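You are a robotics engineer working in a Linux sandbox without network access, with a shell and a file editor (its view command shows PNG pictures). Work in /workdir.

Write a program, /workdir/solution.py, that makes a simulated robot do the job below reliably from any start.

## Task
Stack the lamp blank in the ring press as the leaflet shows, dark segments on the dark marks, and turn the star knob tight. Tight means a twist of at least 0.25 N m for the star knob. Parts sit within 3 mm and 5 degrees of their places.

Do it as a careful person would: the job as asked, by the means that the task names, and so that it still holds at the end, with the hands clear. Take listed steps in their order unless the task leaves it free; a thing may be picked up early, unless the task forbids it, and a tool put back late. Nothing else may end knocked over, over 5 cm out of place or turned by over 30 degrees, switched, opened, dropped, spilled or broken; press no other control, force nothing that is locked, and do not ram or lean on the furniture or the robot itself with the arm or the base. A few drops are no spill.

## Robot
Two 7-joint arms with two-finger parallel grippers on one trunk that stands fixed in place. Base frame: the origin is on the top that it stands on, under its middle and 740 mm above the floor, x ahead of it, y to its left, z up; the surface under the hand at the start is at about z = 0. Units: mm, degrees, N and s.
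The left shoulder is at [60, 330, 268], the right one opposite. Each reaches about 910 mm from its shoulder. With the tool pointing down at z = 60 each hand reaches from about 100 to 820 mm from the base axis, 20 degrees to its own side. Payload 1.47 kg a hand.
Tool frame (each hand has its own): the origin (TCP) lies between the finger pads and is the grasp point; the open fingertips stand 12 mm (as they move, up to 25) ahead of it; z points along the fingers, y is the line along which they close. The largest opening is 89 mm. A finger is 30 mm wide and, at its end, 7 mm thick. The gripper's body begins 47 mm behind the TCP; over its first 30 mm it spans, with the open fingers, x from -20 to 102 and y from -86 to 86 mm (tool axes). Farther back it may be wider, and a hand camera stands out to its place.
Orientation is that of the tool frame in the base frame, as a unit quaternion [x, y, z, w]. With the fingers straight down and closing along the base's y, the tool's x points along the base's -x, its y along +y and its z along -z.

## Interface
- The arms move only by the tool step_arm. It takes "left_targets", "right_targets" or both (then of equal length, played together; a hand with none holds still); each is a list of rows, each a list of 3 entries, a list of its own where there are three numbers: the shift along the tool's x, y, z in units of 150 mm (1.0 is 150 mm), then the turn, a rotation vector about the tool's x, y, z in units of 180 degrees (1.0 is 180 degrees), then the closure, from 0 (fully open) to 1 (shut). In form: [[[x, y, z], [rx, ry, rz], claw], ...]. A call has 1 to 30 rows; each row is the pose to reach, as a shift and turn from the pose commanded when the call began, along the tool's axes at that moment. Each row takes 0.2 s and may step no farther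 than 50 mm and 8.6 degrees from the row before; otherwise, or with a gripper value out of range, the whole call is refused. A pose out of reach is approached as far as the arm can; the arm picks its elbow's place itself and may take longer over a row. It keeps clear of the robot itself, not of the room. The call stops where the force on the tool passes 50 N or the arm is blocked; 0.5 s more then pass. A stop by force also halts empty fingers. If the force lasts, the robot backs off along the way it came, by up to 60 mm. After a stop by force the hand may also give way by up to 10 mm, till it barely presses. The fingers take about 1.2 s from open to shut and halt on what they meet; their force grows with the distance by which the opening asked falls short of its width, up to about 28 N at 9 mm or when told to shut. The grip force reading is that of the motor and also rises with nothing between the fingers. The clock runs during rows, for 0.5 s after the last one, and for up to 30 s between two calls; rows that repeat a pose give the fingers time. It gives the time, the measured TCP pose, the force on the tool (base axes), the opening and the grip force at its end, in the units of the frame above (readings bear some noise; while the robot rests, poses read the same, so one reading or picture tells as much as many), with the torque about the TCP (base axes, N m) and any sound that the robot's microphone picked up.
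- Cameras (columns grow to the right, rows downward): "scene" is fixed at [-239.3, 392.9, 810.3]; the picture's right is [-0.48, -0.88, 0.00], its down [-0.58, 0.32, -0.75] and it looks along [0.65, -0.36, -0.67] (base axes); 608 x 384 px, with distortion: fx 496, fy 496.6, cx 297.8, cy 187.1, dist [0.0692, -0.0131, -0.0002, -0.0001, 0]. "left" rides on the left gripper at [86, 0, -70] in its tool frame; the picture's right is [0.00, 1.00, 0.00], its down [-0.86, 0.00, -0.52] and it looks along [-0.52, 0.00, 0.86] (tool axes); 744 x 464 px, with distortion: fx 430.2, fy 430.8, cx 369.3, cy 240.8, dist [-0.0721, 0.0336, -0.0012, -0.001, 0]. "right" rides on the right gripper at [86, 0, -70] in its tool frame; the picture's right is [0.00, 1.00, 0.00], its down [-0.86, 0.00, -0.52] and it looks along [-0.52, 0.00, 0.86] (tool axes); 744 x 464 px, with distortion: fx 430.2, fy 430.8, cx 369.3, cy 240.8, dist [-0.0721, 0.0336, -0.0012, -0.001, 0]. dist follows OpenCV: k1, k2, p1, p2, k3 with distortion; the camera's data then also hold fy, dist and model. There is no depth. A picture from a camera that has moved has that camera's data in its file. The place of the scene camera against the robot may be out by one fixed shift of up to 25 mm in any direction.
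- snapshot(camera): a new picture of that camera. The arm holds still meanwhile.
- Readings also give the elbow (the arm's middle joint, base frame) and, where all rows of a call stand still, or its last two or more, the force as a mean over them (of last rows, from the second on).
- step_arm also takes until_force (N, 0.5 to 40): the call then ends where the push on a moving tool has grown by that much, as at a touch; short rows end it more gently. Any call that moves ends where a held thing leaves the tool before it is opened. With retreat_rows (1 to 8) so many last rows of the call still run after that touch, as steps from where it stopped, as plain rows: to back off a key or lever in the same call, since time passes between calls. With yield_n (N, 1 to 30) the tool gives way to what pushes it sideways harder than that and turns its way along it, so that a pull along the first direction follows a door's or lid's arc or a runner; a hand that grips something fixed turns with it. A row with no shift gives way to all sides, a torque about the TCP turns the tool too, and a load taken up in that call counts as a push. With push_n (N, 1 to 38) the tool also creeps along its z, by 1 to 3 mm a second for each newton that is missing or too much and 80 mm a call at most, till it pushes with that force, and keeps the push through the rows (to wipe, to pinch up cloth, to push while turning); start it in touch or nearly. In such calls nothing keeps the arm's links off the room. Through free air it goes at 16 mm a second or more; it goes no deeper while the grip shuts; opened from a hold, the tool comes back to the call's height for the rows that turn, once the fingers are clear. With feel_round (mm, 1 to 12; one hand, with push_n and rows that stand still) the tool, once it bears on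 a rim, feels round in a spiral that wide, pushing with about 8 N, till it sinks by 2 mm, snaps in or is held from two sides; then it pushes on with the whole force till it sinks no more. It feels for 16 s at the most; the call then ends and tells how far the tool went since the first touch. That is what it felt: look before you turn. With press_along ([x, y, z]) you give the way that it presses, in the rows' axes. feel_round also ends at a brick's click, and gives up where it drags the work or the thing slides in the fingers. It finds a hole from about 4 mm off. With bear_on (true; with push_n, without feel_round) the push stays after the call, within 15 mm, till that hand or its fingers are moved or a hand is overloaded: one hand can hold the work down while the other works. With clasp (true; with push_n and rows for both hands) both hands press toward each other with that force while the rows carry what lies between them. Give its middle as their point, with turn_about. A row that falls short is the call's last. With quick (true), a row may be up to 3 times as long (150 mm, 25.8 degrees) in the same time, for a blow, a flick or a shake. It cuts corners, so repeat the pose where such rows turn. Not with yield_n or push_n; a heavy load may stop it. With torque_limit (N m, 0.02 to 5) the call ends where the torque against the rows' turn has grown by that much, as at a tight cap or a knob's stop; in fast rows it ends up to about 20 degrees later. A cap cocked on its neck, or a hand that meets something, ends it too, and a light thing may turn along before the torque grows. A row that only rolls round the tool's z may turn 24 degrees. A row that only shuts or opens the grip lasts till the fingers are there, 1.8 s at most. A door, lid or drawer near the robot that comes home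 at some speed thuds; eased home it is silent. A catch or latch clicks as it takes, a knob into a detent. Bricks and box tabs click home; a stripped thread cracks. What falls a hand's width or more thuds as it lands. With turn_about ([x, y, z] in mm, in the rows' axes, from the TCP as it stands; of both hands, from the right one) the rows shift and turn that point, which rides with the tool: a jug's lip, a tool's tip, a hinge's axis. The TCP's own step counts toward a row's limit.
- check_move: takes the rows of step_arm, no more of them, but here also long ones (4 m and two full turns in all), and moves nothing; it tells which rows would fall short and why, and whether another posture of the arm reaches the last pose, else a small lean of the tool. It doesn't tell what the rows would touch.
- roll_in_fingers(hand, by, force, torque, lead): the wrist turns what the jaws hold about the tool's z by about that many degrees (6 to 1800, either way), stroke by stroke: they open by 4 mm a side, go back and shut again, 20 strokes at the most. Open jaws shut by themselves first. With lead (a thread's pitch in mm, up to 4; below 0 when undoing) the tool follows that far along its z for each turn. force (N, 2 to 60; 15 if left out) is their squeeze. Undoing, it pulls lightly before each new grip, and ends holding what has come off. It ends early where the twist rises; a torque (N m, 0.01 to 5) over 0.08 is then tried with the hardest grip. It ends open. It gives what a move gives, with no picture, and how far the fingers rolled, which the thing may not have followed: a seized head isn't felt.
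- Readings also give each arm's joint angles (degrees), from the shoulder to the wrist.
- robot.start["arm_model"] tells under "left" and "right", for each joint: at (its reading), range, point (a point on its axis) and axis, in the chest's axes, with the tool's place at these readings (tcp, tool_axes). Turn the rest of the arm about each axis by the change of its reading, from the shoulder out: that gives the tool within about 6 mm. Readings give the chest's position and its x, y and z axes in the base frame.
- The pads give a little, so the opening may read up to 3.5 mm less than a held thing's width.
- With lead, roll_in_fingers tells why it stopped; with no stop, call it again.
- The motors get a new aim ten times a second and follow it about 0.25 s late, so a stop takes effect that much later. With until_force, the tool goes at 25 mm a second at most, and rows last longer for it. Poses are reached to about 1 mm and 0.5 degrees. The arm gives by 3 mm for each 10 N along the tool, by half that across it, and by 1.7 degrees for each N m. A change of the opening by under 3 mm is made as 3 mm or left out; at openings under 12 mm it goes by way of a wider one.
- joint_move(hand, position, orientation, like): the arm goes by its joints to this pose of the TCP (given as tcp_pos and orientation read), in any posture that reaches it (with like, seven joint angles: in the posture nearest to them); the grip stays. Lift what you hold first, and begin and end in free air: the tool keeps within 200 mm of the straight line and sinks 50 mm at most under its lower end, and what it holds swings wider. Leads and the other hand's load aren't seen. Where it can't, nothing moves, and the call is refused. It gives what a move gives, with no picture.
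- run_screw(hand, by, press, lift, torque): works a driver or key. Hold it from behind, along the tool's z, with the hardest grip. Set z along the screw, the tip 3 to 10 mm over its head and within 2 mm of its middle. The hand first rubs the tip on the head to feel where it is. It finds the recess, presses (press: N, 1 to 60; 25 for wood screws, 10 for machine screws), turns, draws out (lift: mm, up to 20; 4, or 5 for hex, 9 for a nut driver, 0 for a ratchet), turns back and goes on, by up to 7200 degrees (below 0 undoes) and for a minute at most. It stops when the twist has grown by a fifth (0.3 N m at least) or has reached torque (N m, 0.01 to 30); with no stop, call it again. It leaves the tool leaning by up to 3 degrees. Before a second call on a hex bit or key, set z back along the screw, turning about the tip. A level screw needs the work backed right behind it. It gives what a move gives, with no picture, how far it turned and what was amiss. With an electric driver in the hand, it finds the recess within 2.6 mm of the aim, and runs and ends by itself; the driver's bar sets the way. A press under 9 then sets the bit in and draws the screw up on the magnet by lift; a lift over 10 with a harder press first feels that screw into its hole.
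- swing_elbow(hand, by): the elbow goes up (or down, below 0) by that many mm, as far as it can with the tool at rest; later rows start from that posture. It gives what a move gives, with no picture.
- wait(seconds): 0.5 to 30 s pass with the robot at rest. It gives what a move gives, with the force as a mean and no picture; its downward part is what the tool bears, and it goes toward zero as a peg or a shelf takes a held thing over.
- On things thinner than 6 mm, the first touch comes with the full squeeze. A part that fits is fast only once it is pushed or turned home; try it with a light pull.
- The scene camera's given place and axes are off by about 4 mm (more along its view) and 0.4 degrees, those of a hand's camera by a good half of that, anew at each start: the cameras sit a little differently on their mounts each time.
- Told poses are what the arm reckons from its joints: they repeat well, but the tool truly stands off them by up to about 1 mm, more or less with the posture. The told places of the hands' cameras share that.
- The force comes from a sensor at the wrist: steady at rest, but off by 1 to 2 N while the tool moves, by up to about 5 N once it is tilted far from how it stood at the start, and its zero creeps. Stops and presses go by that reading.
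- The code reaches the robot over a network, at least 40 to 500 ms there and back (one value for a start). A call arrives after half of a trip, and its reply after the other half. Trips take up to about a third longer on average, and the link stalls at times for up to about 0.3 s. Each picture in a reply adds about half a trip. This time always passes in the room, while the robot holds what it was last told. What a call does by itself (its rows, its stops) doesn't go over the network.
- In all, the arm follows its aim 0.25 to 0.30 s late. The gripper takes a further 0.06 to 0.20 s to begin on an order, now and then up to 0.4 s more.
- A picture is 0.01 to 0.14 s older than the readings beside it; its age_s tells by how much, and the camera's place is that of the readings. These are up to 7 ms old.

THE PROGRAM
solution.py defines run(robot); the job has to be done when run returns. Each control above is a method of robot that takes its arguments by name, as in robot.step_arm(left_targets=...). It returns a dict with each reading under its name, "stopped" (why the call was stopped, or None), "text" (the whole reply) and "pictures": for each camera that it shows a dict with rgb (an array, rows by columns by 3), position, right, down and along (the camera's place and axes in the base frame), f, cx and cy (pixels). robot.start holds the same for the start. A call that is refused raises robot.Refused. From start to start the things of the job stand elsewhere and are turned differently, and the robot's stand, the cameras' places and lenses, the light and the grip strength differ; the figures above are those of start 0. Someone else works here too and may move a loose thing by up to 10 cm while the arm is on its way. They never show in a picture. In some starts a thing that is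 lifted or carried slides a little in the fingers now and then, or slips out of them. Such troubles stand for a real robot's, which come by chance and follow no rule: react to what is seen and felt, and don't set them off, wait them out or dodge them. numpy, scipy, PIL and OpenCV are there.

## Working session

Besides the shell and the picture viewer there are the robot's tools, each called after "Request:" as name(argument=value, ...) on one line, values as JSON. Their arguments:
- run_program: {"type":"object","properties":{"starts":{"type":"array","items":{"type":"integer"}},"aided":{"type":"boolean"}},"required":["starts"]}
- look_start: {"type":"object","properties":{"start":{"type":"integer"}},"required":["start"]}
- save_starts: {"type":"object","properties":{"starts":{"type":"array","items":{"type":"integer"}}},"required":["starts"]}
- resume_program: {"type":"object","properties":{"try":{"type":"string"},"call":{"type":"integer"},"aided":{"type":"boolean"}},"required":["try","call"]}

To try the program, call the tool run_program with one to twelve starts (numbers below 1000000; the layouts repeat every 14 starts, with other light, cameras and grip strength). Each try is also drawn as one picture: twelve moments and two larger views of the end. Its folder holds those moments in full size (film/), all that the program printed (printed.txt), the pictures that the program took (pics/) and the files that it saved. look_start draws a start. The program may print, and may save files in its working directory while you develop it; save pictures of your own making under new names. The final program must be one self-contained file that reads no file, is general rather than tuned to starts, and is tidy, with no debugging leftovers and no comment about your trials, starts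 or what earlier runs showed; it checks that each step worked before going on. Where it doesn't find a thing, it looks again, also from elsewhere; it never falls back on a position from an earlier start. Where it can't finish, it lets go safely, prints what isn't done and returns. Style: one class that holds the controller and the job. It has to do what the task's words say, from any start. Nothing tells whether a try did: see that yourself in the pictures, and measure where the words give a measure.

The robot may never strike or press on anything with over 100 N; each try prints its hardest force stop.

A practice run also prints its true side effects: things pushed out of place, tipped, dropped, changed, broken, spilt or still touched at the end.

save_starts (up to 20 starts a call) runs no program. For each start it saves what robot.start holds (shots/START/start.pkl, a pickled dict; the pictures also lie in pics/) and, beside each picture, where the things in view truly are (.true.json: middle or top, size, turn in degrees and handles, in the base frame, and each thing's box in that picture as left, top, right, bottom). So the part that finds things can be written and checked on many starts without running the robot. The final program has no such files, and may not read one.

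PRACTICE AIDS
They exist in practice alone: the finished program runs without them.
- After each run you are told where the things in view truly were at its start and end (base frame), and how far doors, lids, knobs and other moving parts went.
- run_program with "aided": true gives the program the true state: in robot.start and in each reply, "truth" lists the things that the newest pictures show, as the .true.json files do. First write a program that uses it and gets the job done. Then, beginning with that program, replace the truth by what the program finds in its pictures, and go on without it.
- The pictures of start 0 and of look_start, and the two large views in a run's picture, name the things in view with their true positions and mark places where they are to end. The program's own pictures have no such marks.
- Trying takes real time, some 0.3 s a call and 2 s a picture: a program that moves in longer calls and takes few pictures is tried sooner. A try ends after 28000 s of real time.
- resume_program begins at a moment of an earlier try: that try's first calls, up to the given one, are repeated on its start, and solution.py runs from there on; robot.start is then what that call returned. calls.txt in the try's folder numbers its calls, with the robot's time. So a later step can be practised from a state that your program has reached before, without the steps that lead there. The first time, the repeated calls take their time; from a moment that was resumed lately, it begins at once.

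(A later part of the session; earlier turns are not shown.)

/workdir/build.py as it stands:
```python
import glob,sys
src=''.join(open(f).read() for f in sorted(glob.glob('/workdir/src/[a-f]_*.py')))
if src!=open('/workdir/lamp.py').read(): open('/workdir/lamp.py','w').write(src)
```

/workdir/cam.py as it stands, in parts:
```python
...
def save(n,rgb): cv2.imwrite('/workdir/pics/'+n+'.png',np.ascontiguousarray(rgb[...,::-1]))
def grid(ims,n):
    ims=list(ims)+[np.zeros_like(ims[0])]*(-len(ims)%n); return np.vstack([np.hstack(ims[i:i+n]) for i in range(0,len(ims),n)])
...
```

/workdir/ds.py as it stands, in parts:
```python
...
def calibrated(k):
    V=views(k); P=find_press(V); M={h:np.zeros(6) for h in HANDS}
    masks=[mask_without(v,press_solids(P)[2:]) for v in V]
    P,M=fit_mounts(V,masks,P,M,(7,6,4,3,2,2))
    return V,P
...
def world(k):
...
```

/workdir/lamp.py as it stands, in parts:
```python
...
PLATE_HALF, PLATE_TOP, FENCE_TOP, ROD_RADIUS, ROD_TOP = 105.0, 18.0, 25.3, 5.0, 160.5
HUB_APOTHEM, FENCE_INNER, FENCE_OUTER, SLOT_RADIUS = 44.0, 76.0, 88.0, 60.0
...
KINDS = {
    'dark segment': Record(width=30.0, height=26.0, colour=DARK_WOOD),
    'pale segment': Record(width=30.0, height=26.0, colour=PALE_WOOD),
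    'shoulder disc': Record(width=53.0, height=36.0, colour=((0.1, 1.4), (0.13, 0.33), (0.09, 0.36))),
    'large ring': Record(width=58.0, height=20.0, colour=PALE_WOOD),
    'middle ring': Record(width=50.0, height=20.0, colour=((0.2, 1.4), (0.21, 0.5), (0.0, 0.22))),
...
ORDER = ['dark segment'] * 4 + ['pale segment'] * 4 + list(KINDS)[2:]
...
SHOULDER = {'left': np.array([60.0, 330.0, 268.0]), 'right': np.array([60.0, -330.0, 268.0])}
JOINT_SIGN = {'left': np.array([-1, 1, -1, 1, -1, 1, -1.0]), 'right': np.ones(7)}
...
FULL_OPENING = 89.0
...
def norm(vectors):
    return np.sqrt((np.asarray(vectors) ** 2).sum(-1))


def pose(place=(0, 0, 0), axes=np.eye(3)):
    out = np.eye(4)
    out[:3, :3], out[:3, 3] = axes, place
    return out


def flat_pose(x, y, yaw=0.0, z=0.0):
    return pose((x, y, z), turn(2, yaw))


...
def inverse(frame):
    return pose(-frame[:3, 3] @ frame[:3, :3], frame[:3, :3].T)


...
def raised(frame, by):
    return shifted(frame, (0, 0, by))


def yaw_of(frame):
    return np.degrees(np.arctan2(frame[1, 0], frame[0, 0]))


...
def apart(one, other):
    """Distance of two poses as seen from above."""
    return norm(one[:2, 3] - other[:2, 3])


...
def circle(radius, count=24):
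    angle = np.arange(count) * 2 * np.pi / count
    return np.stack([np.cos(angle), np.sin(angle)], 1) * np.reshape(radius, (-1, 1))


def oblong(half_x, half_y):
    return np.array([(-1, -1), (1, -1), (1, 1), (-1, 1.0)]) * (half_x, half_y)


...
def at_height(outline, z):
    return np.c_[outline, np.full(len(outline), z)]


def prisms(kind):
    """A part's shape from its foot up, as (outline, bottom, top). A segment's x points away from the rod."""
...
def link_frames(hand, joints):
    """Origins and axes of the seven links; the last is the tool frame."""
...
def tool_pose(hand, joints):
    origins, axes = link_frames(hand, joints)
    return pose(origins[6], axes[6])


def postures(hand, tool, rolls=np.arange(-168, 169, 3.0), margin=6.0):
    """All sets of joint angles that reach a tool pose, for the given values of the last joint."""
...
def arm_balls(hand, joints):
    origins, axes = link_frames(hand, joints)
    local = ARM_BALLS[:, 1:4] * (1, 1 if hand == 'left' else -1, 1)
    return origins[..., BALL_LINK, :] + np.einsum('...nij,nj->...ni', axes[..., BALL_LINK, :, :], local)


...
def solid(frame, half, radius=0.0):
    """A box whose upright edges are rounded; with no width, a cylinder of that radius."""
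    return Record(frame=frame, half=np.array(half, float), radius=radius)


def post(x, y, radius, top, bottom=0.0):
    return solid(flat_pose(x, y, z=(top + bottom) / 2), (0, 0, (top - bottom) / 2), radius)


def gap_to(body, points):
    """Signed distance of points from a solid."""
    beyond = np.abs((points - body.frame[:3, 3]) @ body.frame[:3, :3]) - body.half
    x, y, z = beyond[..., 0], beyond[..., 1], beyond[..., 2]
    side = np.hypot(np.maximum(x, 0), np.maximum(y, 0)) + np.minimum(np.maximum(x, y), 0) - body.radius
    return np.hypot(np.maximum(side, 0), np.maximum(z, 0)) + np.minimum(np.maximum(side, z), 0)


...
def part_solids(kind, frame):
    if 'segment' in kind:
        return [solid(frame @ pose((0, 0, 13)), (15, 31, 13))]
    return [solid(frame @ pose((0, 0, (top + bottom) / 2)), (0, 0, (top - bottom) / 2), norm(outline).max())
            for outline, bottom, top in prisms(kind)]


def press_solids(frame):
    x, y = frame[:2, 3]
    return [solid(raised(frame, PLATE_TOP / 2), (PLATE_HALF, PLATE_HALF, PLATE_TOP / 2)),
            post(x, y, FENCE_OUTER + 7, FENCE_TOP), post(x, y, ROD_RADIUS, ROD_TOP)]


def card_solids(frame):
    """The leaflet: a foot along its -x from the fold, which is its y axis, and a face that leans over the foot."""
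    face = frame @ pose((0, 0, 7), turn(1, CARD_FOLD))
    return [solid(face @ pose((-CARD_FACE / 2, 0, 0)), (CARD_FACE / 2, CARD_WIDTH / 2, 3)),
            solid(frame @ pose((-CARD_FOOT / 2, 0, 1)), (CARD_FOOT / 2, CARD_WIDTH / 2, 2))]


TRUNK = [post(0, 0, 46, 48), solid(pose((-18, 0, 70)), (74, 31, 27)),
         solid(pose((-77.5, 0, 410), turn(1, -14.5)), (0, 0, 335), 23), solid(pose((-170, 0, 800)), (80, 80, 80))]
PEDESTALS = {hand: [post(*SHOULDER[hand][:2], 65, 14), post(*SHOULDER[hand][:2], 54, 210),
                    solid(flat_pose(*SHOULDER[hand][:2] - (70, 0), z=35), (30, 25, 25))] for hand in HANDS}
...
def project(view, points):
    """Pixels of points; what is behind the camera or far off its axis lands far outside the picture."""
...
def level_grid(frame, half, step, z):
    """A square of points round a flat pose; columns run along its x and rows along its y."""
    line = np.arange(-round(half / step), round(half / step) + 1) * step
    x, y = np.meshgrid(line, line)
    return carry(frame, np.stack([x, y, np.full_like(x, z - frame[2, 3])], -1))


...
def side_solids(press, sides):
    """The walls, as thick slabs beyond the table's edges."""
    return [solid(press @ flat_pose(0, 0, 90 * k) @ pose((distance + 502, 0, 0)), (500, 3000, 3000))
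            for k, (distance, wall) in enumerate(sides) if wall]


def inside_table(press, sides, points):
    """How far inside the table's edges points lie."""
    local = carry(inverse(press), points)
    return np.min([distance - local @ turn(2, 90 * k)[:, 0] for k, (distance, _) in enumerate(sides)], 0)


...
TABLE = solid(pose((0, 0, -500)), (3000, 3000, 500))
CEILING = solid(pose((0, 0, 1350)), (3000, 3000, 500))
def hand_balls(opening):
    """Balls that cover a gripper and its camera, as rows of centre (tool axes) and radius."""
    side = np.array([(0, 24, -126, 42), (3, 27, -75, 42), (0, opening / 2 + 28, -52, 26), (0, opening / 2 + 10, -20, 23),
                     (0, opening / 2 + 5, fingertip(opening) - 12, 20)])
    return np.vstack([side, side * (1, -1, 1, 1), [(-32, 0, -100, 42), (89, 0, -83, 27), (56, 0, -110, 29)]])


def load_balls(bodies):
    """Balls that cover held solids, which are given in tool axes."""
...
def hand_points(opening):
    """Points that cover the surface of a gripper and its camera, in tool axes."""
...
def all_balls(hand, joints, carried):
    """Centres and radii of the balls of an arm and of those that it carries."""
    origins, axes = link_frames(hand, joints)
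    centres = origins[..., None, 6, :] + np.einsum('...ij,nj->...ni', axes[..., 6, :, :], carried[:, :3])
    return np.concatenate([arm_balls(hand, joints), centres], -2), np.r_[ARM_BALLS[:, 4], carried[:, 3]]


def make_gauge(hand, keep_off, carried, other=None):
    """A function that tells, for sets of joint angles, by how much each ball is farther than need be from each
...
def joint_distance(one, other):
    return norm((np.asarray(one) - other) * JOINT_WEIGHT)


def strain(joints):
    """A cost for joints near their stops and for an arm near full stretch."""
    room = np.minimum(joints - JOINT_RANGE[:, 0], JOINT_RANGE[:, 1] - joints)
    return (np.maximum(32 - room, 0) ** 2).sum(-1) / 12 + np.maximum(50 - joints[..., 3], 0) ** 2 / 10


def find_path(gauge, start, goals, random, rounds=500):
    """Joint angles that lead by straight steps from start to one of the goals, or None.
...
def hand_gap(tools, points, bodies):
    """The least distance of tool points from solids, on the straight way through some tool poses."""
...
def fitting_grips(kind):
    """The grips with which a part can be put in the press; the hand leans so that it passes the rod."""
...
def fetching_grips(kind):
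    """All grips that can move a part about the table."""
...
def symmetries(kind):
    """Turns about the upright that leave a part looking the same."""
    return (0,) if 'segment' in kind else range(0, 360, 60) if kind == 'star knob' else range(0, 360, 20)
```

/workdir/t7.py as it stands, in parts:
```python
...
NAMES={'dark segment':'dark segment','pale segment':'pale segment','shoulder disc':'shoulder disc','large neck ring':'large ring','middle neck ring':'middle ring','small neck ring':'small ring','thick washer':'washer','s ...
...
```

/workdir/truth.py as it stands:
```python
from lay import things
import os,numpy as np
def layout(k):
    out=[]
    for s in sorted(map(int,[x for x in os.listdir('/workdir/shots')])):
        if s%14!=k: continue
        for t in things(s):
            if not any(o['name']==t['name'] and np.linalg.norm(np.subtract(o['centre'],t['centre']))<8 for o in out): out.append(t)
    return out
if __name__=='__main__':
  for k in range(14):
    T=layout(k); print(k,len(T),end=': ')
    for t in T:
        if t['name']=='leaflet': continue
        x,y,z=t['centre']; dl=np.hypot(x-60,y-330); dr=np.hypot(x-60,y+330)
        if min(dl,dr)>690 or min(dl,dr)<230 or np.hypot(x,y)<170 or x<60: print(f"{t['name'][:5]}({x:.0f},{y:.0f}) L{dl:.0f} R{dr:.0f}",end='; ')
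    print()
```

```bash
cd /workdir; cat > src/f_job.py <<'E'


# ---------------------------------------------------------------- the job

HOVER = 62.0
TRAVEL_COST = 0.4


class LampBlankJob:
    """Looks round, plans each move against what it has seen, and builds the stack part by part."""

    def __init__(self, robot):
        self.robot, self.state = robot, robot.start
        self.random = np.random.default_rng(1)
        self.closure = {hand: 0.0 for hand in HANDS}
        self.mounts = {hand: np.zeros(6) for hand in HANDS}
        self.grey = {hand: np.float32(1) for hand in HANDS}
        self.press = self.sides = self.card = self.held = None
        self.loose, self.stack = [], []

    # ------------------------------------------------------------ readings

    def tool(self, hand):
        return pose(self.state[hand + '_tcp_pos'], Rotation.from_quat(self.state[hand + '_orientation']).as_matrix())

    def joints(self, hand):
        return np.array(self.state[hand + '_joint angles'], float)

    def opening(self, hand):
        return float(self.state[hand + '_opening'])

    def force(self, hand):
        return np.array(self.state[hand + '_wrist_force'], float)

    # ------------------------------------------------------------ moving

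    def rows_to(self, hand, goals, step):
        """Rows that lead in straight lines through some tool poses."""
        rows, last = [], np.zeros(6)
        for goal in goals:
            move = inverse(self.tool(hand)) @ goal
            end = np.r_[move[:3, 3], Rotation.from_matrix(move[:3, :3]).as_rotvec(degrees=True)]
            count = int(max(norm((end - last)[:3]) / step, norm((end - last)[3:]) / 8)) + 1
            rows += [[list(row[:3] / 150), list(row[3:] / 180), self.closure[hand]]
                     for row in np.linspace(last, end, count + 1)[1:]]
            last = end
        return rows

    def slide(self, hand, *goals, step=25.0, **stops):
        """Moves the tool straight through some poses; tells whether it got there without a stop."""
        self.state = self.robot.step_arm(**{hand + '_targets': self.rows_to(hand, goals, step)[:30]}, **stops)
        return not self.state['stopped'] and norm(self.tool(hand)[:3, 3] - goals[-1][:3, 3]) < 4

    def set_jaws(self, hand, opening):
        self.closure[hand] = float(np.clip(1 - opening / FULL_OPENING, 0, 1))
        self.state = self.robot.step_arm(**{hand + '_targets': [[[0, 0, 0], [0, 0, 0], self.closure[hand]]]})

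    def swing(self, hand, joints):
        """One move by the joints; tells whether the arm came to stand as planned."""
        goal = tool_pose(hand, joints)
        try:
            self.state = self.robot.joint_move(hand=hand, position=list(goal[:3, 3]), like=list(joints),
                                               orientation=list(Rotation.from_matrix(goal[:3, :3]).as_quat()))
        except self.robot.Refused:
            return False
        astray = norm(arm_balls(hand, self.joints(hand)) - arm_balls(hand, joints)).max()
        return not self.state['stopped'] and astray < 45 and norm(self.tool(hand)[:3, 3] - goal[:3, 3]) < 5

    def follow(self, hand, path):
        """Follows a path in pieces so short that the arm's own way between their ends is the planned one."""
        for start, end in zip(path, path[1:]):
            tcp = link_frames(hand, np.linspace(start, end, 20))[0][:, 6]
            pieces = max(np.abs((end - start) / (40, 30, 40, 40, 60, 50, 150)).max(), norm(np.diff(tcp, axis=0)).sum() / 260)
            if not all(self.swing(hand, joints) for joints in np.linspace(start, end, int(pieces) + 2)[1:]):
                return False
        return True

    def travel(self, hand, options):
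        """Takes the arm round all obstacles to the best of some postures. Gives its index, or None."""
        penalty = np.zeros(len(options.cost))
        for _ in range(4):
            cost = options.cost + penalty + TRAVEL_COST * joint_distance(options.joints, self.joints(hand))
            best = np.argsort(cost)[:8]
            best = best[cost[best] < cost[best[0]] + 25]
            self.make_way(hand, options.joints[best[:1]])
            gauge = self.gauge(hand)
            best = best[gauge(options.joints[best]).min(1) > -13] if len(best) > 1 else best
            path = find_path(gauge, self.joints(hand), options.joints[best], self.random) if len(best) else None
            if path is not None and self.follow(hand, path):
                return int(np.argmin(joint_distance(options.joints, path[-1])))
            penalty += 80 * np.exp(-(joint_distance(options.joints, options.joints[np.argmin(cost)]) / 25) ** 2)
        return None

    def make_way(self, hand, goals, room=70.0):
        """Folds the other arm away if it stands near the way to some postures."""
        other = HANDS[hand == 'left']
        ways = np.vstack([np.linspace(self.joints(hand), goal, 6) for goal in goals])
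        centres, radii = all_balls(hand, ways, self.carried(hand))

        def room_left(joints):
            its_centres, its_radii = all_balls(other, joints, self.carried(other))
            return (norm(centres[:, :, None] - its_centres[11:]) - radii[:, None] - its_radii[11:]).min()

        if room_left(self.joints(other)) < room:
            rests = self.rests(other)
            cost = rests.cost + 4 * np.maximum(room + 90 - np.array([room_left(joints) for joints in rests.joints]), 0)
            if cost.min() < 4 * (room + 90 - room_left(self.joints(other))):
                cost += TRAVEL_COST * joint_distance(rests.joints, self.joints(other))
                gauge = self.gauge(other)
                for index in np.argsort(cost)[:4]:
                    path = find_path(gauge, self.joints(other), rests.joints[index:index + 1], self.random, 250)
                    if path is not None and self.follow(other, path):
                        break

    def rests(self, hand):
        """Folded postures with the hand well above the table."""
        joints = np.array([(first, second, 0, fourth, 0, sixth, self.joints(hand)[6].clip(-120, 120))
                           for first in range(-150, 151, 15) for second, fourth, sixth in
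                           ((-20, 125, 75), (-45, 150, 75), (-5, 115, 70), (-30, 110, 95))], float)
        joints[:, [1, 3, 5]] *= JOINT_SIGN[hand][[1, 3, 5]]
        slack = self.gauge(hand)(joints).min(1)
        return Record(joints=joints[slack > 0], cost=np.maximum(30 - slack[slack > 0], 0))

    # ------------------------------------------------------------ what there is to keep clear of

    def card_bodies(self):
        return [] if self.card is None else card_solids(self.card)

    def stack_bodies(self):
        return [body for part in self.stack for body in part_solids(part.kind, part.frame)]

    def room_bodies(self, hand):
        """Walls and the fixed parts of the robot, each with the distance to keep from it."""
        other = HANDS[hand == 'left']
        fixed = TRUNK + PEDESTALS[other] + PEDESTALS[hand][2:] + [post(*SHOULDER[other][:2], 110, 420, 210)]
        return [(wall, 24) for wall in side_solids(self.press, self.sides)] + [(body, 18) for body in fixed] + [(CEILING, 0)]

    def table_bodies(self):
        """The table, with room for any part that lies on it, and what stands higher on it."""
        x, y = self.press[:2, 3]
        tall = [post(x, y, ROD_RADIUS, ROD_TOP)] + [post(x, y, 84, 45)] * bool(self.stack)
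        tall += [body for part in self.stack[8:] for body in part_solids(part.kind, part.frame)]
        return [(TABLE, 42)] + [(body, 15) for body in tall] + [(body, 18) for body in self.card_bodies()]

    def carried(self, hand):
        load = part_solids(self.held.kind, self.held.frame) if self.held and self.held.hand == hand else []
        return np.vstack([hand_balls(self.opening(hand)), load_balls(load)])

    def gauge(self, hand):
        other = HANDS[hand == 'left']
        return make_gauge(hand, self.room_bodies(hand) + self.table_bodies(), self.carried(hand),
                          all_balls(other, self.joints(other), self.carried(other)))

    # ------------------------------------------------------------ planning

    def approaches(self, hand, ways, opening, bodies, load=()):
        """The postures from which the hand can follow one of some ways, each a list of tool poses, with their costs."""
        carried = np.vstack([hand_balls(opening), load_balls(load)])
        room = make_gauge(hand, self.room_bodies(hand), carried)
        above, low = (make_gauge(hand, self.table_bodies(), balls) for balls in (carried, carried[:0]))
        points, found = hand_points(opening), []
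        for index, tools in enumerate(ways):
            last = postures(hand, tools[-1])
            gap = hand_gap(tools, points, bodies) if len(last) else 0
            joints = postures(hand, tools[0])[::2] if gap > 2.5 else []
            if len(joints) == 0:
                continue
            chain, slack = joints, np.minimum(room(joints).min(1), above(joints).min(1) + 30)
            usable, cost = above(joints).min(1) > -11, strain(joints) + 4 * max(9 - gap, 0)
            for tool in tools[1:]:
                following = np.vstack([postures(hand, tool), np.full(7, 1e3)])
                jumps = joint_distance(chain[:, None], following)
                chain, usable = following[jumps.argmin(1)], usable & (jumps.min(1) < 40)
                slack = np.minimum(slack, np.minimum(room(chain).min(1), low(chain).min(1) + 6))
                cost += strain(chain) / (len(tools) - 1) + 2 * np.maximum(jumps.min(1) - 18, 0)
            cost += np.maximum(30 - slack, 0) ** 2 / 12
            found += [(cost[k], index, joints[k]) for k in np.argsort(cost) if usable[k] and slack[k] > -8][:40]
        found = sorted(found, key=lambda item: item[0])[:360]
        if not found:
            return None
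        cost, index, joints = map(np.array, zip(*found))
        return Record(cost=cost, index=index, joints=joints)

    def neighbours(self, but=None):
        """The solids that a hand near the table has to miss."""
        parts = [body for part in self.loose if part is not but for body in part_solids(part.kind, part.frame)]
        grown = [solid(body.frame, body.half + 5, body.radius) for body in self.card_bodies()]
        return parts + grown + press_solids(self.press) + PEDESTALS['left'] + PEDESTALS['right'] + TRUNK[:2]

    def seats(self, kind):
        """The free places of a kind of part in the press."""
        if 'segment' not in kind:
            top = self.stack[-1].frame[2, 3] + KINDS[self.stack[-1].kind].height
            return [raised(self.press, top)]
        seats = [self.press @ flat_pose(0, 0, 90 * k + 45 * (kind == 'pale segment')) @ pose((SLOT_RADIUS, 0, PLATE_TOP))
                 for k in range(4)]
        return [seat for seat in seats if all(apart(seat, part.frame) > 20 for part in self.stack)]

    @staticmethod
    def way_in(kind, seat):
        """The poses through which a part goes to its seat. Pale segments are wedged in from outside, over the fence."""
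        if kind == 'dark segment':
            return [seat @ pose(offset) for offset in ((45, 0, 80), (0, 0, 32), (0, 0, 0))]
        if kind == 'pale segment':
            return [seat @ pose(offset) for offset in ((45, 0, 80), (6, 0, 32), (6, 0, 10), (0, 0, 10), (0, 0, 0))]
        return [raised(seat, ROD_TOP + above - seat[2, 3]) for above in (40, 7)] + [seat]

    def plan_put(self, hand, kind, in_tool, width, spot=None):
        """Options for taking a held part to a spot on the table or, with none given, to a seat in the press."""
        places = [place @ flat_pose(0, 0, yaw) for place in (self.seats(kind) if spot is None else [spot])
                  for yaw in (range(0, 360, 20) if kind == 'star knob' else symmetries(kind))]
        ways = [self.way_in(kind, place) if spot is None else [raised(place, HOVER), place] for place in places]
        bodies = self.neighbours() + ([] if spot is None else self.stack_bodies())
        if spot is None:
            bodies = [body for body in bodies if body.frame[2, 3] + body.half[2] > FENCE_TOP + 1]
        options = self.approaches(hand, [[frame @ inverse(in_tool) for frame in way] for way in ways], width + 12,
                                  bodies, part_solids(kind, in_tool))
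        if options:
            options.places = places
        return options

    def plan_grip(self, hand, part, grip):
        """Options for taking a part with a grip."""
        tools = [part.frame @ flat_pose(0, 0, yaw) @ grip.tool for yaw in symmetries(part.kind)]
        for play in (18, 9):
            options = self.approaches(hand, [[raised(tool, HOVER), tool] for tool in tools], grip.width + play,
                                      self.neighbours(part) + self.stack_bodies())
            if options:
                options.cost += 40 * (play < 18)
                return Record(**vars(options), hand=hand, part=part, grip=grip, play=play, spot=None)
        return None

    def best_plan(self, pairs):
        """The cheapest of some pairs of a pick and a put; the pick's costs then include what follows."""
        best = None
        for pick, put in pairs:
            if pick and put:
                onward = (put.cost + TRAVEL_COST * joint_distance(pick.joints[:, None], put.joints)).min(1)
                plan = Record(**{**vars(pick), 'cost': pick.cost + onward})
                plan.total = (plan.cost + TRAVEL_COST * joint_distance(plan.joints, self.joints(plan.hand))).min()
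                plan.total += 1.5 * abs(plan.grip.lean - 36)
                best = plan if best is None or plan.total < best.total else best
        return best

    def plan_transfer(self, parts):
        """How to bring one of some like parts into the press: straight, or by way of a spot where it is gripped anew."""
        kind = parts[0].kind
        puts = [(hand, grip, self.plan_put(hand, kind, inverse(grip.tool), grip.width))
                for hand in HANDS for grip in fitting_grips(kind)]
        puts = [entry for entry in puts if entry[2]]

        def straight(part):
            return self.best_plan((self.plan_grip(hand, part, grip), put) for hand, grip, put in puts)

        plans = [plan for plan in map(straight, parts) if plan]
        if plans:
            return min(plans, key=lambda plan: plan.total)
        for part in parts if puts else ():
            picks = [self.plan_grip(hand, part, grip) for hand in HANDS for grip in fetching_grips(kind)]
            picks = sorted(filter(None, picks), key=lambda pick: pick.cost.min() + abs(pick.grip.lean - 36)
                           + 50 * (pick.grip.width > KINDS[kind].width))[:5]
            for spot in self.spots(part, {hand for hand, _, _ in puts}, picks[0].hand)[:150] if picks else ():
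                others, self.loose = self.loose, [other for other in self.loose if other is not part]
                onward = straight(Record(kind=kind, frame=spot))
                plan = onward and onward.cost.min() < min(put.cost.min() for _, _, put in puts) + 90 and self.best_plan(
                    (pick, self.plan_put(pick.hand, kind, inverse(pick.grip.tool), pick.grip.width, spot)) for pick in picks)
                self.loose = others
                if plan:
                    plan.spot = spot
                    return plan
        return None

    def spots(self, part, takers, bringer):
        """Free places on the table, those first that both arms concerned reach with ease."""
        points = level_grid(flat_pose(300, 0), 600, 30, 10).reshape(-1, 3)
        size = norm(prisms(part.kind)[0][0]).max()
        bodies = self.neighbours(part) + TRUNK
        room = np.min([gap_to(body, points) for body in bodies] + [inside_table(self.press, self.sides, points) - 40], 0) - size

        def unease(hand):
            return np.maximum(np.abs(norm(points[:, :2] - SHOULDER[hand][:2]) - 470) - 90, 0)

        cost = np.min([unease(hand) for hand in takers], 0) + unease(bringer) + 2 * np.maximum(90 - room, 0)
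        cost += 0.1 * norm(points - self.press[:3, 3]) + 1e4 * (room < 15)
        chosen = []
        for point in points[np.argsort(cost)[:int((cost < 1e4).sum())]]:
            if len(chosen) < 20 and all(norm(point - other) > 70 for other in chosen):
                chosen.append(point)
        return [flat_pose(*point[:2], yaw) for point in chosen
                for yaw in (range(0, 360, 45) if 'segment' in part.kind else (0,))]
E
cat > t9.py <<'E'
from ds import *
from truth import layout
from t7 import NAMES
import time,sys,types
class Fake:
    class Refused(Exception): pass
    def __init__(s,q):
        s.start={}; s.n=0
        for h in HANDS: s.set(h,np.array(q[h])); s.start[h+'_opening']=89
        s.start['stopped']=None
    def set(s,h,q):
        T=tool_pose(h,q); s.start.update({h+'_joint angles':q,h+'_tcp_pos':T[:3,3],h+'_orientation':Rotation.from_matrix(T[:3,:3]).as_quat()})
    def joint_move(s,hand,position,orientation,like): s.set(hand,np.array(like)); s.n+=1; return s.start
def job_for(k):
    V,P,C,S,M=world(k); r=Fake(V[-1].q); j=LampBlankJob(r); j.press,j.card,j.sides=P,C,S
    j.loose=[Record(kind=NAMES[t['name']],frame=flat_pose(*t['centre'][:2],t['yaw']-90*('segment' in t['name']))) for t in layout(k) if t['name']!='leaflet']
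    if k==8: j.loose.append(Record(kind='pale segment',frame=flat_pose(16,185,-178)))
    if k==3: j.card=None
    return j,r
if __name__=='__main__':
  for k in map(int,sys.argv[1:]):
    j,r=job_for(k); t0=time.time(); out=[]
    while len(j.stack)<14:
        kind=ORDER[len(j.stack)]; parts=[p for p in j.loose if p.kind==kind]
        if not parts: out.append('none '+kind); break
        t=time.time(); plan=j.plan_transfer(parts); t=time.time()-t; n0=r.n
        if plan is None:
            out.append(f'FAIL {kind} {[p.frame[:2,3] for p in parts]} {t:.0f}s'); j.loose.remove(parts[0]); j.stack.append(Record(kind=kind,frame=j.seats(kind)[0])); continue
        h=plan.hand; r.start[h+'_opening']=plan.grip.width+plan.play
        a=j.travel(h,plan); j.loose=[p for p in j.loose if p is not plan.part]
        j.held=Record(hand=h,kind=kind,frame=inverse(plan.grip.tool)); r.start[h+'_opening']=plan.grip.width
        put=j.plan_put(h,kind,j.held.frame,plan.grip.width,plan.spot); b=j.travel(h,put); j.held=None
        out.append(f"{kind[:2]}{'' if plan.spot is None else '*'}:{h[0]}{plan.grip.lean}/{plan.grip.width:.0f}/{plan.play} c{plan.total:.0f} m{r.n-n0}"+(' NOPATH' if a is None or b is None else '')+(f' {t:.0f}s' if t>4 else ''))
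        part=Record(kind=kind,frame=put.places[put.index[b or 0]])
        (j.stack if plan.spot is None else j.loose).append(part)
        if len(out)>30: break
    print(k,f'{time.time()-t0:.0f}s',r.n,' | '.join(out),flush=True)
E
python3 build.py; export OMP_NUM_THREADS=1 OPENBLAS_NUM_THREADS=1; (timeout 500 python3 t9.py 0 1 2 3 4 5 6 > /tmp/a.txt 2>&1 &  timeout 500 python3 t9.py 7 8 9 10 11 12 13 > /tmp/b.txt 2>&1; wait); cat /tmp/a.txt /tmp/b.txt
```

```text
0 20s 107 da:r36/30/18 c50 m6 | da:l36/30/18 c58 m7 | da*:l38/62/18 c52 m4 | da:r36/30/18 c58 m7 | da*:l38/57/18 c85 m9 | da:l36/30/18 c62 m5 | pa:r36/30/18 c32 m8 | pa:r36/30/18 c26 m5 | pa:r36/30/18 c53 m4 | pa:r36/30/9 c483 m10 | sh:r41/53/18 c28 m5 | la:r41/58/18 c33 m2 | mi:r41/50/18 c28 m4 | sm:r50/42/18 c54 m7 | wa:r41/36/18 c66 m9 | st:l0/49/18 c157 m15
Traceback (most recent call last):
  File "/workdir/t9.py", line 32, in <module>
    put=j.plan_put(h,kind,j.held.frame,plan.grip.width,plan.spot); b=j.travel(h,put); j.held=None
                                                                     ~~~~~~~~^^^^^^^
  File "/workdir/lamp.py", line 1038, in travel
    self.make_way(hand, options.joints[best[:1]])
    ~~~~~~~~~~~~~^^^^^^^^^^^^^^^^^^^^^^^^^^^^^^^^
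  File "/workdir/lamp.py", line 1060, in make_way
    if cost.min() < 4 * (room + 90 - room_left(self.joints(other))):
       ~~~~~~~~^^
ValueError: zero-size array to reduction operation minimum which has no identity
7 18s 83 da:l36/30/18 c52 m7 | da:l36/30/18 c46 m4 | da:l36/30/18 c76 m10 | da*:r38/57/18 c188 m15 | da:r36/30/18 c87 m7 | pa:r36/30/18 c21 m2 | pa:r36/30/18 c40 m3 | pa:r36/30/18 c62 m5 | pa:r36/30/18 c75 m6 | sh:r41/53/18 c47 m6 | la:r41/58/18 c46 m3 | mi:r41/50/18 c43 m3 | sm:r41/42/18 c56 m4 | wa:r41/36/18 c35 m4 | st:r0/49/18 c168 m4
8 20s 104 da:r36/30/18 c60 m5 | da:l45/30/18 c109 m9 | da:l45/30/18 c155 m10 | da:l36/30/18 c180 m10 | pa:r36/30/18 c53 m7 | pa:r36/30/18 c91 m6 | pa*:l38/57/18 c65 m11 | pa:l36/30/18 c91 m5 | FAIL pale segment [array([ 16., 185.])] 0s | sh:l41/53/18 c58 m5 | la:r41/58/18 c103 m11 | mi:r41/50/18 c67 m4 | sm:r41/42/18 c75 m6 | wa:r41/36/18 c47 m4 | st:l0/49/18 c146 m11
9 19s 110 da:r36/30/18 c40 m7 | da:r36/30/18 c34 m4 | da:r36/30/18 c57 m5 | da*:l38/57/18 c82 m8 | da:l36/30/18 c67 m8 | pa:r45/30/18 c38 m9 | pa:r45/30/18 c54 m4 | pa:l36/30/18 c84 m9 | pa:l36/30/18 c117 m9 | sh:r41/53/18 c46 m8 | la:r41/58/18 c64 m5 | mi:l41/50/18 c57 m8 | sm:l41/42/18 c29 m5 | wa:r41/36/18 c52 m8 | st*:l63/49/18 c203 m7 | st:l0/49/18 c107 m6
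10 33s 101 da:l36/30/18 c53 m12 | da:l36/30/18 c35 m4 | da:l45/30/18 c92 m6 | da*:l38/62/18 c66 m8 | da:l36/30/18 c70 m8 | pa:r36/30/18 c56 m11 NOPATH | pa:r36/30/18 c46 m4 | pa:l36/30/18 c81 m9 | pa:l45/30/18 c141 m10 | sh:l41/53/18 c36 m4 | la:l41/58/18 c30 m4 | mi:l41/50/18 c36 m4 | sm:l41/42/18 c37 m4 | wa:r41/36/18 c72 m7 | st:l0/49/18 c102 m6
11 19s 87 da:r36/30/18 c51 m7 | da:l36/30/18 c58 m10 | da:r36/30/18 c81 m9 | FAIL dark segment [array([921., 197.])] 0s | pa:r36/30/18 c55 m7 | pa:r36/30/18 c35 m5 | pa:l45/30/18 c80 m8 | pa:r36/30/18 c116 m9 | sh:r41/53/18 c29 m5 | la:r41/58/18 c60 m6 | mi:r41/50/18 c42 m3 | sm:r41/42/18 c36 m4 | wa:r41/36/18 c55 m5 | st*:r38/49/18 c46 m6 | st:r0/49/18 c88 m3
12 16s 83 da:r36/30/18 c50 m4 | da:l36/30/18 c53 m9 | da:r36/30/18 c70 m7 | da:l36/30/18 c112 m10 | pa:l36/30/18 c41 m7 | pa:l36/30/18 c54 m7 | pa:l36/30/18 c56 m6 | pa:r36/30/18 c67 m8 | sh:r41/53/18 c49 m5 | la:r41/58/18 c41 m4 | mi:r41/50/18 c34 m2 | sm:r41/42/18 c33 m2 | wa:r41/36/18 c47 m4 | st:l0/49/18 c108 m8
13 21s 93 da:r36/30/18 c57 m4 | da:l36/30/18 c62 m8 | da:l45/30/18 c96 m6 | da:l36/30/18 c139 m11 | pa:l36/30/18 c49 m4 | pa:l36/30/18 c51 m5 | pa:r36/30/18 c66 m12 | pa*:l38/62/18 c72 m12 | pa:l36/30/18 c49 m3 | sh:l41/53/18 c56 m5 | la:l41/58/18 c36 m2 | mi:l41/50/18 c32 m4 | sm:l41/42/18 c34 m4 | wa:l41/36/18 c34 m4 | st*:l38/49/18 c50 m6 | st:l0/49/18 c92 m3
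```

```bash
cd /workdir; cat > t10.py <<'E'
from t9 import *
for k,xy in ((11,(921,197)),(8,(16,185))):
    j,r=job_for(k); p=min(j.loose,key=lambda p:norm(p.frame[:2,3]-xy)); print(k,p.frame[:2,3],yaw_of(p.frame))
    j.loose=[p]
    for h in HANDS:
        for g in fetching_grips(p.kind):
            T=p.frame@g.tool; Q=postures(h,T)
            W=T[:3,3]-246.8*T[:3,2]
            if k==11 and h=='left' and g.lean>50 and norm(W-SHOULDER[h])<760: print(h,g.width,g.lean,round(yaw_of(T)),len(Q),norm(W-SHOULDER[h]).round(),T[:3,3])
            if k==8 and len(Q):
                gap=hand_gap([raised(T,HOVER),T],hand_points(g.width+18),j.neighbours(p))
                if gap>2.5:
                    c=hand_balls(g.width+18); room=make_gauge(h,j.room_bodies(h),c); ab=make_gauge(h,j.table_bodies(),c); Q0=postures(h,raised(T,HOVER))
                    print(h,g.width,g.lean,round(yaw_of(T)),len(Q),gap.round(),room(Q).min(1).max().round(),len(Q0) and (room(Q0).min(1).max().round(),ab(Q0).min(1).max().round()))
j,r=job_for(1)
for h in HANDS:
    q=np.array([(0,a,0,b,0,c,0) for a,b,c in ((-20, 125, 75), (-45, 150, 75), (-5, 115, 70), (-30, 110, 95),(-30,107,98))],float)
    print(link_frames(h,q)[0][:,6],link_frames(h,q)[1][:,6,:,2],j.gauge(h)(q).min(1))
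E
python3 t10.py
```

```text
11 [921. 197.] -10.0
left 57.4 56 -32 0 698.0 [922.76 202.73  29.37]
left 57.4 63 -33 0 690.0 [923.62 202.19  28.06]
left 57.4 56 12 0 693.0 [920.69 191.01  29.37]
left 57.4 63 12 0 685.0 [921.69 191.23  28.06]
left 62 56 -10 0 684.0 [931.09 195.22  28.85]
left 62 63 -10 0 675.0 [932.15 195.03  27.63]
8 [ 16. 185.] -178.0
left 30 -25 -88 164 10.0 -13.0 (np.float64(1.0), np.float64(24.0))
left 30 0 -88 81 34.0 17.0 (np.float64(17.0), np.float64(17.0))
left 57.4 -25 -20 61 22.0 8.0 (np.float64(11.0), np.float64(11.0))
left 57.4 0 -20 83 22.0 3.0 (np.float64(5.0), np.float64(5.0))
left 57.4 20 -20 102 22.0 4.0 (np.float64(6.0), np.float64(6.0))
left 57.4 38 -20 105 24.0 6.0 (np.float64(8.0), np.float64(8.0))
left 57.4 48 -20 145 25.0 4.0 (np.float64(9.0), np.float64(9.0))
left 57.4 56 -20 144 26.0 3.0 (np.float64(10.0), np.float64(10.0))
left 57.4 63 -20 141 25.0 2.0 (np.float64(11.0), np.float64(11.0))
left 57.4 -25 25 52 4.0 -6.0 (np.float64(-8.0), np.float64(-8.0))
left 57.4 0 25 93 34.0 15.0 (np.float64(20.0), np.float64(20.0))
left 57.4 20 25 108 41.0 23.0 (np.float64(29.0), np.float64(26.0))
left 57.4 38 25 145 51.0 28.0 (np.float64(42.0), np.float64(27.0))
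left 57.4 48 25 139 50.0 24.0 (np.float64(41.0), np.float64(27.0))
left 57.4 56 25 131 46.0 21.0 (np.float64(39.0), np.float64(27.0))
left 57.4 63 25 126 43.0 20.0 (np.float64(36.0), np.float64(23.0))
left 62 -25 2 77 10.0 -5.0 (np.float64(-2.0), np.float64(-2.0))
left 62 0 2 100 27.0 9.0 (np.float64(11.0), np.float64(11.0))
left 62 20 2 103 39.0 12.0 (np.float64(25.0), np.float64(25.0))
left 62 38 2 156 39.0 11.0 (np.float64(36.0), np.float64(28.0))
left 62 48 2 153 39.0 10.0 (np.float64(36.0), np.float64(28.0))
left 62 56 2 146 39.0 10.0 (np.float64(36.0), np.float64(27.0))
left 62 63 2 143 39.0 11.0 (np.float64(32.0), np.float64(23.0))
left 30 20 92 157 25.0 17.0 (np.float64(16.0), np.float64(16.0))
left 30 38 92 135 28.0 -34.0 (np.float64(-20.0), np.float64(25.0))
left 30 48 92 123 18.0 -47.0 (np.float64(-31.0), np.float64(25.0))
left 30 56 92 125 4.0 -52.0 (np.float64(-38.0), np.float64(25.0))
left 57.4 -25 160 84 22.0 4.0 (np.float64(7.0), np.float64(7.0))
left 57.4 0 160 83 22.0 3.0 (np.float64(5.0), np.float64(5.0))
left 57.4 20 160 79 24.0 7.0 (np.float64(9.0), np.float64(9.0))
left 57.4 38 160 104 28.0 11.0 (np.float64(14.0), np.float64(14.0))
left 57.4 48 160 134 17.0 13.0 (np.float64(16.0), np.float64(16.0))
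left 57.4 -25 -156 144 48.0 25.0 (np.float64(41.0), np.float64(26.0))
left 57.4 0 -156 86 37.0 15.0 (np.float64(24.0), np.float64(21.0))
left 57.4 20 -156 52 7.0 -5.0 (np.float64(-2.0), np.float64(-2.0))
left 62 -25 -178 114 39.0 12.0 (np.float64(28.0), np.float64(27.0))
left 62 0 -178 86 27.0 9.0 (np.float64(11.0), np.float64(11.0))
left 62 20 -178 90 12.0 -2.0 (np.float64(-0.0), np.float64(-0.0))
left 62 38 -178 93 7.0 -10.0 (np.float64(-8.0), np.float64(-8.0))
left 62 48 -178 88 6.0 -13.0 (np.float64(-11.0), np.float64(-11.0))
right 30 -25 -88 168 10.0 -13.0 (np.float64(-0.0), np.float64(24.0))
right 30 0 -88 100 34.0 -26.0 (np.float64(-38.0), np.float64(19.0))
right 57.4 -25 -20 127 22.0 -1.0 (np.float64(-22.0), np.float64(26.0))
right 57.4 0 -20 107 22.0 -21.0 (np.float64(-37.0), np.float64(21.0))
right 57.4 20 -20 87 22.0 -6.0 (np.float64(-32.0), np.float64(26.0))
right 57.4 38 -20 57 24.0 -2.0 (np.float64(-14.0), np.float64(27.0))
right 57.4 48 -20 52 25.0 -0.0 (np.float64(-0.0), np.float64(27.0))
right 57.4 56 -20 54 26.0 1.0 (np.float64(1.0), np.float64(27.0))
right 57.4 63 -20 52 25.0 2.0 (np.float64(2.0), np.float64(23.0))
right 57.4 -25 25 81 4.0 -70.0 (np.float64(-70.0), np.float64(26.0))
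right 57.4 0 25 107 34.0 -29.0 (np.float64(-38.0), np.float64(21.0))
right 57.4 20 25 110 41.0 18.0 (np.float64(-32.0), np.float64(26.0))
right 57.4 38 25 112 51.0 21.0 (np.float64(-16.0), np.float64(27.0))
right 57.4 48 25 109 50.0 20.0 (np.float64(-2.0), np.float64(27.0))
right 57.4 56 25 105 46.0 19.0 (np.float64(10.0), np.float64(27.0))
right 57.4 63 25 101 43.0 18.0 (np.float64(20.0), np.float64(23.0))
right 62 -25 2 107 10.0 -28.0 (np.float64(-50.0), np.float64(27.0))
right 62 0 2 107 27.0 -22.0 (np.float64(-35.0), np.float64(22.0))
right 62 20 2 102 39.0 12.0 (np.float64(-10.0), np.float64(26.0))
right 62 38 2 86 39.0 11.0 (np.float64(-4.0), np.float64(28.0))
right 62 48 2 76 39.0 10.0 (np.float64(4.0), np.float64(28.0))
right 62 56 2 54 39.0 10.0 (np.float64(11.0), np.float64(27.0))
right 62 63 2 53 39.0 11.0 (np.float64(18.0), np.float64(23.0))
right 30 20 92 154 25.0 5.0 (np.float64(-39.0), np.float64(23.0))
right 30 38 92 278 28.0 -34.0 (np.float64(-20.0), np.float64(25.0))
right 30 48 92 257 18.0 -47.0 (np.float64(-31.0), np.float64(25.0))
right 30 56 92 219 4.0 -52.0 (np.float64(-38.0), np.float64(25.0))
right 57.4 -25 160 76 22.0 -5.0 (np.float64(-28.0), np.float64(26.0))
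right 57.4 0 160 107 22.0 -21.0 (np.float64(-37.0), np.float64(21.0))
right 57.4 20 160 126 24.0 -2.0 (np.float64(-27.0), np.float64(26.0))
right 57.4 38 160 131 28.0 3.0 (np.float64(-7.0), np.float64(27.0))
right 57.4 48 160 134 17.0 6.0 (np.float64(3.0), np.float64(27.0))
right 57.4 -25 -156 110 48.0 21.0 (np.float64(-8.0), np.float64(26.0))
right 57.4 0 -156 107 37.0 -29.0 (np.float64(-38.0), np.float64(21.0))
right 57.4 20 -156 90 7.0 -69.0 (np.float64(-69.0), np.float64(26.0))
right 62 -25 -178 95 39.0 9.0 (np.float64(-5.0), np.float64(27.0))
right 62 0 -178 107 27.0 -22.0 (np.float64(-35.0), np.float64(22.0))
right 62 20 -178 105 12.0 -32.0 (np.float64(-49.0), np.float64(26.0))
right 62 38 -178 109 7.0 -18.0 (np.float64(-39.0), np.float64(28.0))
right 62 48 -178 103 6.0 -20.0 (np.float64(-23.0), np.float64(16.0))
[[436.01 330.   300.7 ]
 [316.83 330.   251.72]
 [511.11 330.   273.35]
 [380.03 330.   444.56]
 [372.48 330.   461.32]] [[-0.    0.   -1.  ]
 [-0.    0.   -1.  ]
 [ 0.    0.   -1.  ]
 [ 0.09  0.   -1.  ]
 [ 0.09  0.   -1.  ]] [-11.52 -11.59 -11.48 -11.55 -11.55]
[[ 436.01 -330.    300.7 ]
 [ 316.83 -330.    251.72]
 [ 511.11 -330.    273.35]
 [ 380.03 -330.    444.56]
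 [ 372.48 -330.    461.32]] [[-0.    0.   -1.  ]
 [-0.    0.   -1.  ]
 [ 0.    0.   -1.  ]
 [ 0.09  0.   -1.  ]
 [ 0.09  0.   -1.  ]] [104.26 104.26  40.27  83.94  84.28]
```

```bash
cd /workdir; cat > t11.py <<'E'
from ds import *
ims=[]
for k,i,h in ((1,3,'left'),(0,2,'left'),(0,5,'right'),(8,3,'left'),(0,4,None),(0,7,None)):
    V,P=calibrated(k); v=V[i]; c=SHOULDER[h][:2] if h else np.zeros(2)
    u=project(v,[*c,80]); x0,y0=np.clip((u-120).astype(int),0,[744-240,464-240])
    im=cv2.resize(np.clip(v.rgb*(130 if h else 260),0,255).astype(np.uint8)[y0:y0+240,x0:x0+240],None,fx=2.5,fy=2.5,interpolation=cv2.INTER_CUBIC)
    def line(P3,col): cv2.polylines(im,[((project(v,P3)-[x0,y0]+.5)*2.5).astype(np.int32)],True,col,1,cv2.LINE_AA)
    if h:
        line(at_height(circle(63,60)+c,5),(255,0,0))
        for z in (30,60,100,140,180): line(at_height(circle(46,60)+c,z),(0,160,255))
    else:
        line(at_height(circle(46,60),0),(255,0,0)); line(at_height(circle(46,60),48),(255,0,0))
        for z in (43,97): line(at_height(oblong(74,31)-(18,0),z),(0,255,0))
    ims.append(im)
save('a',grid(ims,3))
E
python3 t11.py
```

```text
(no output)
```

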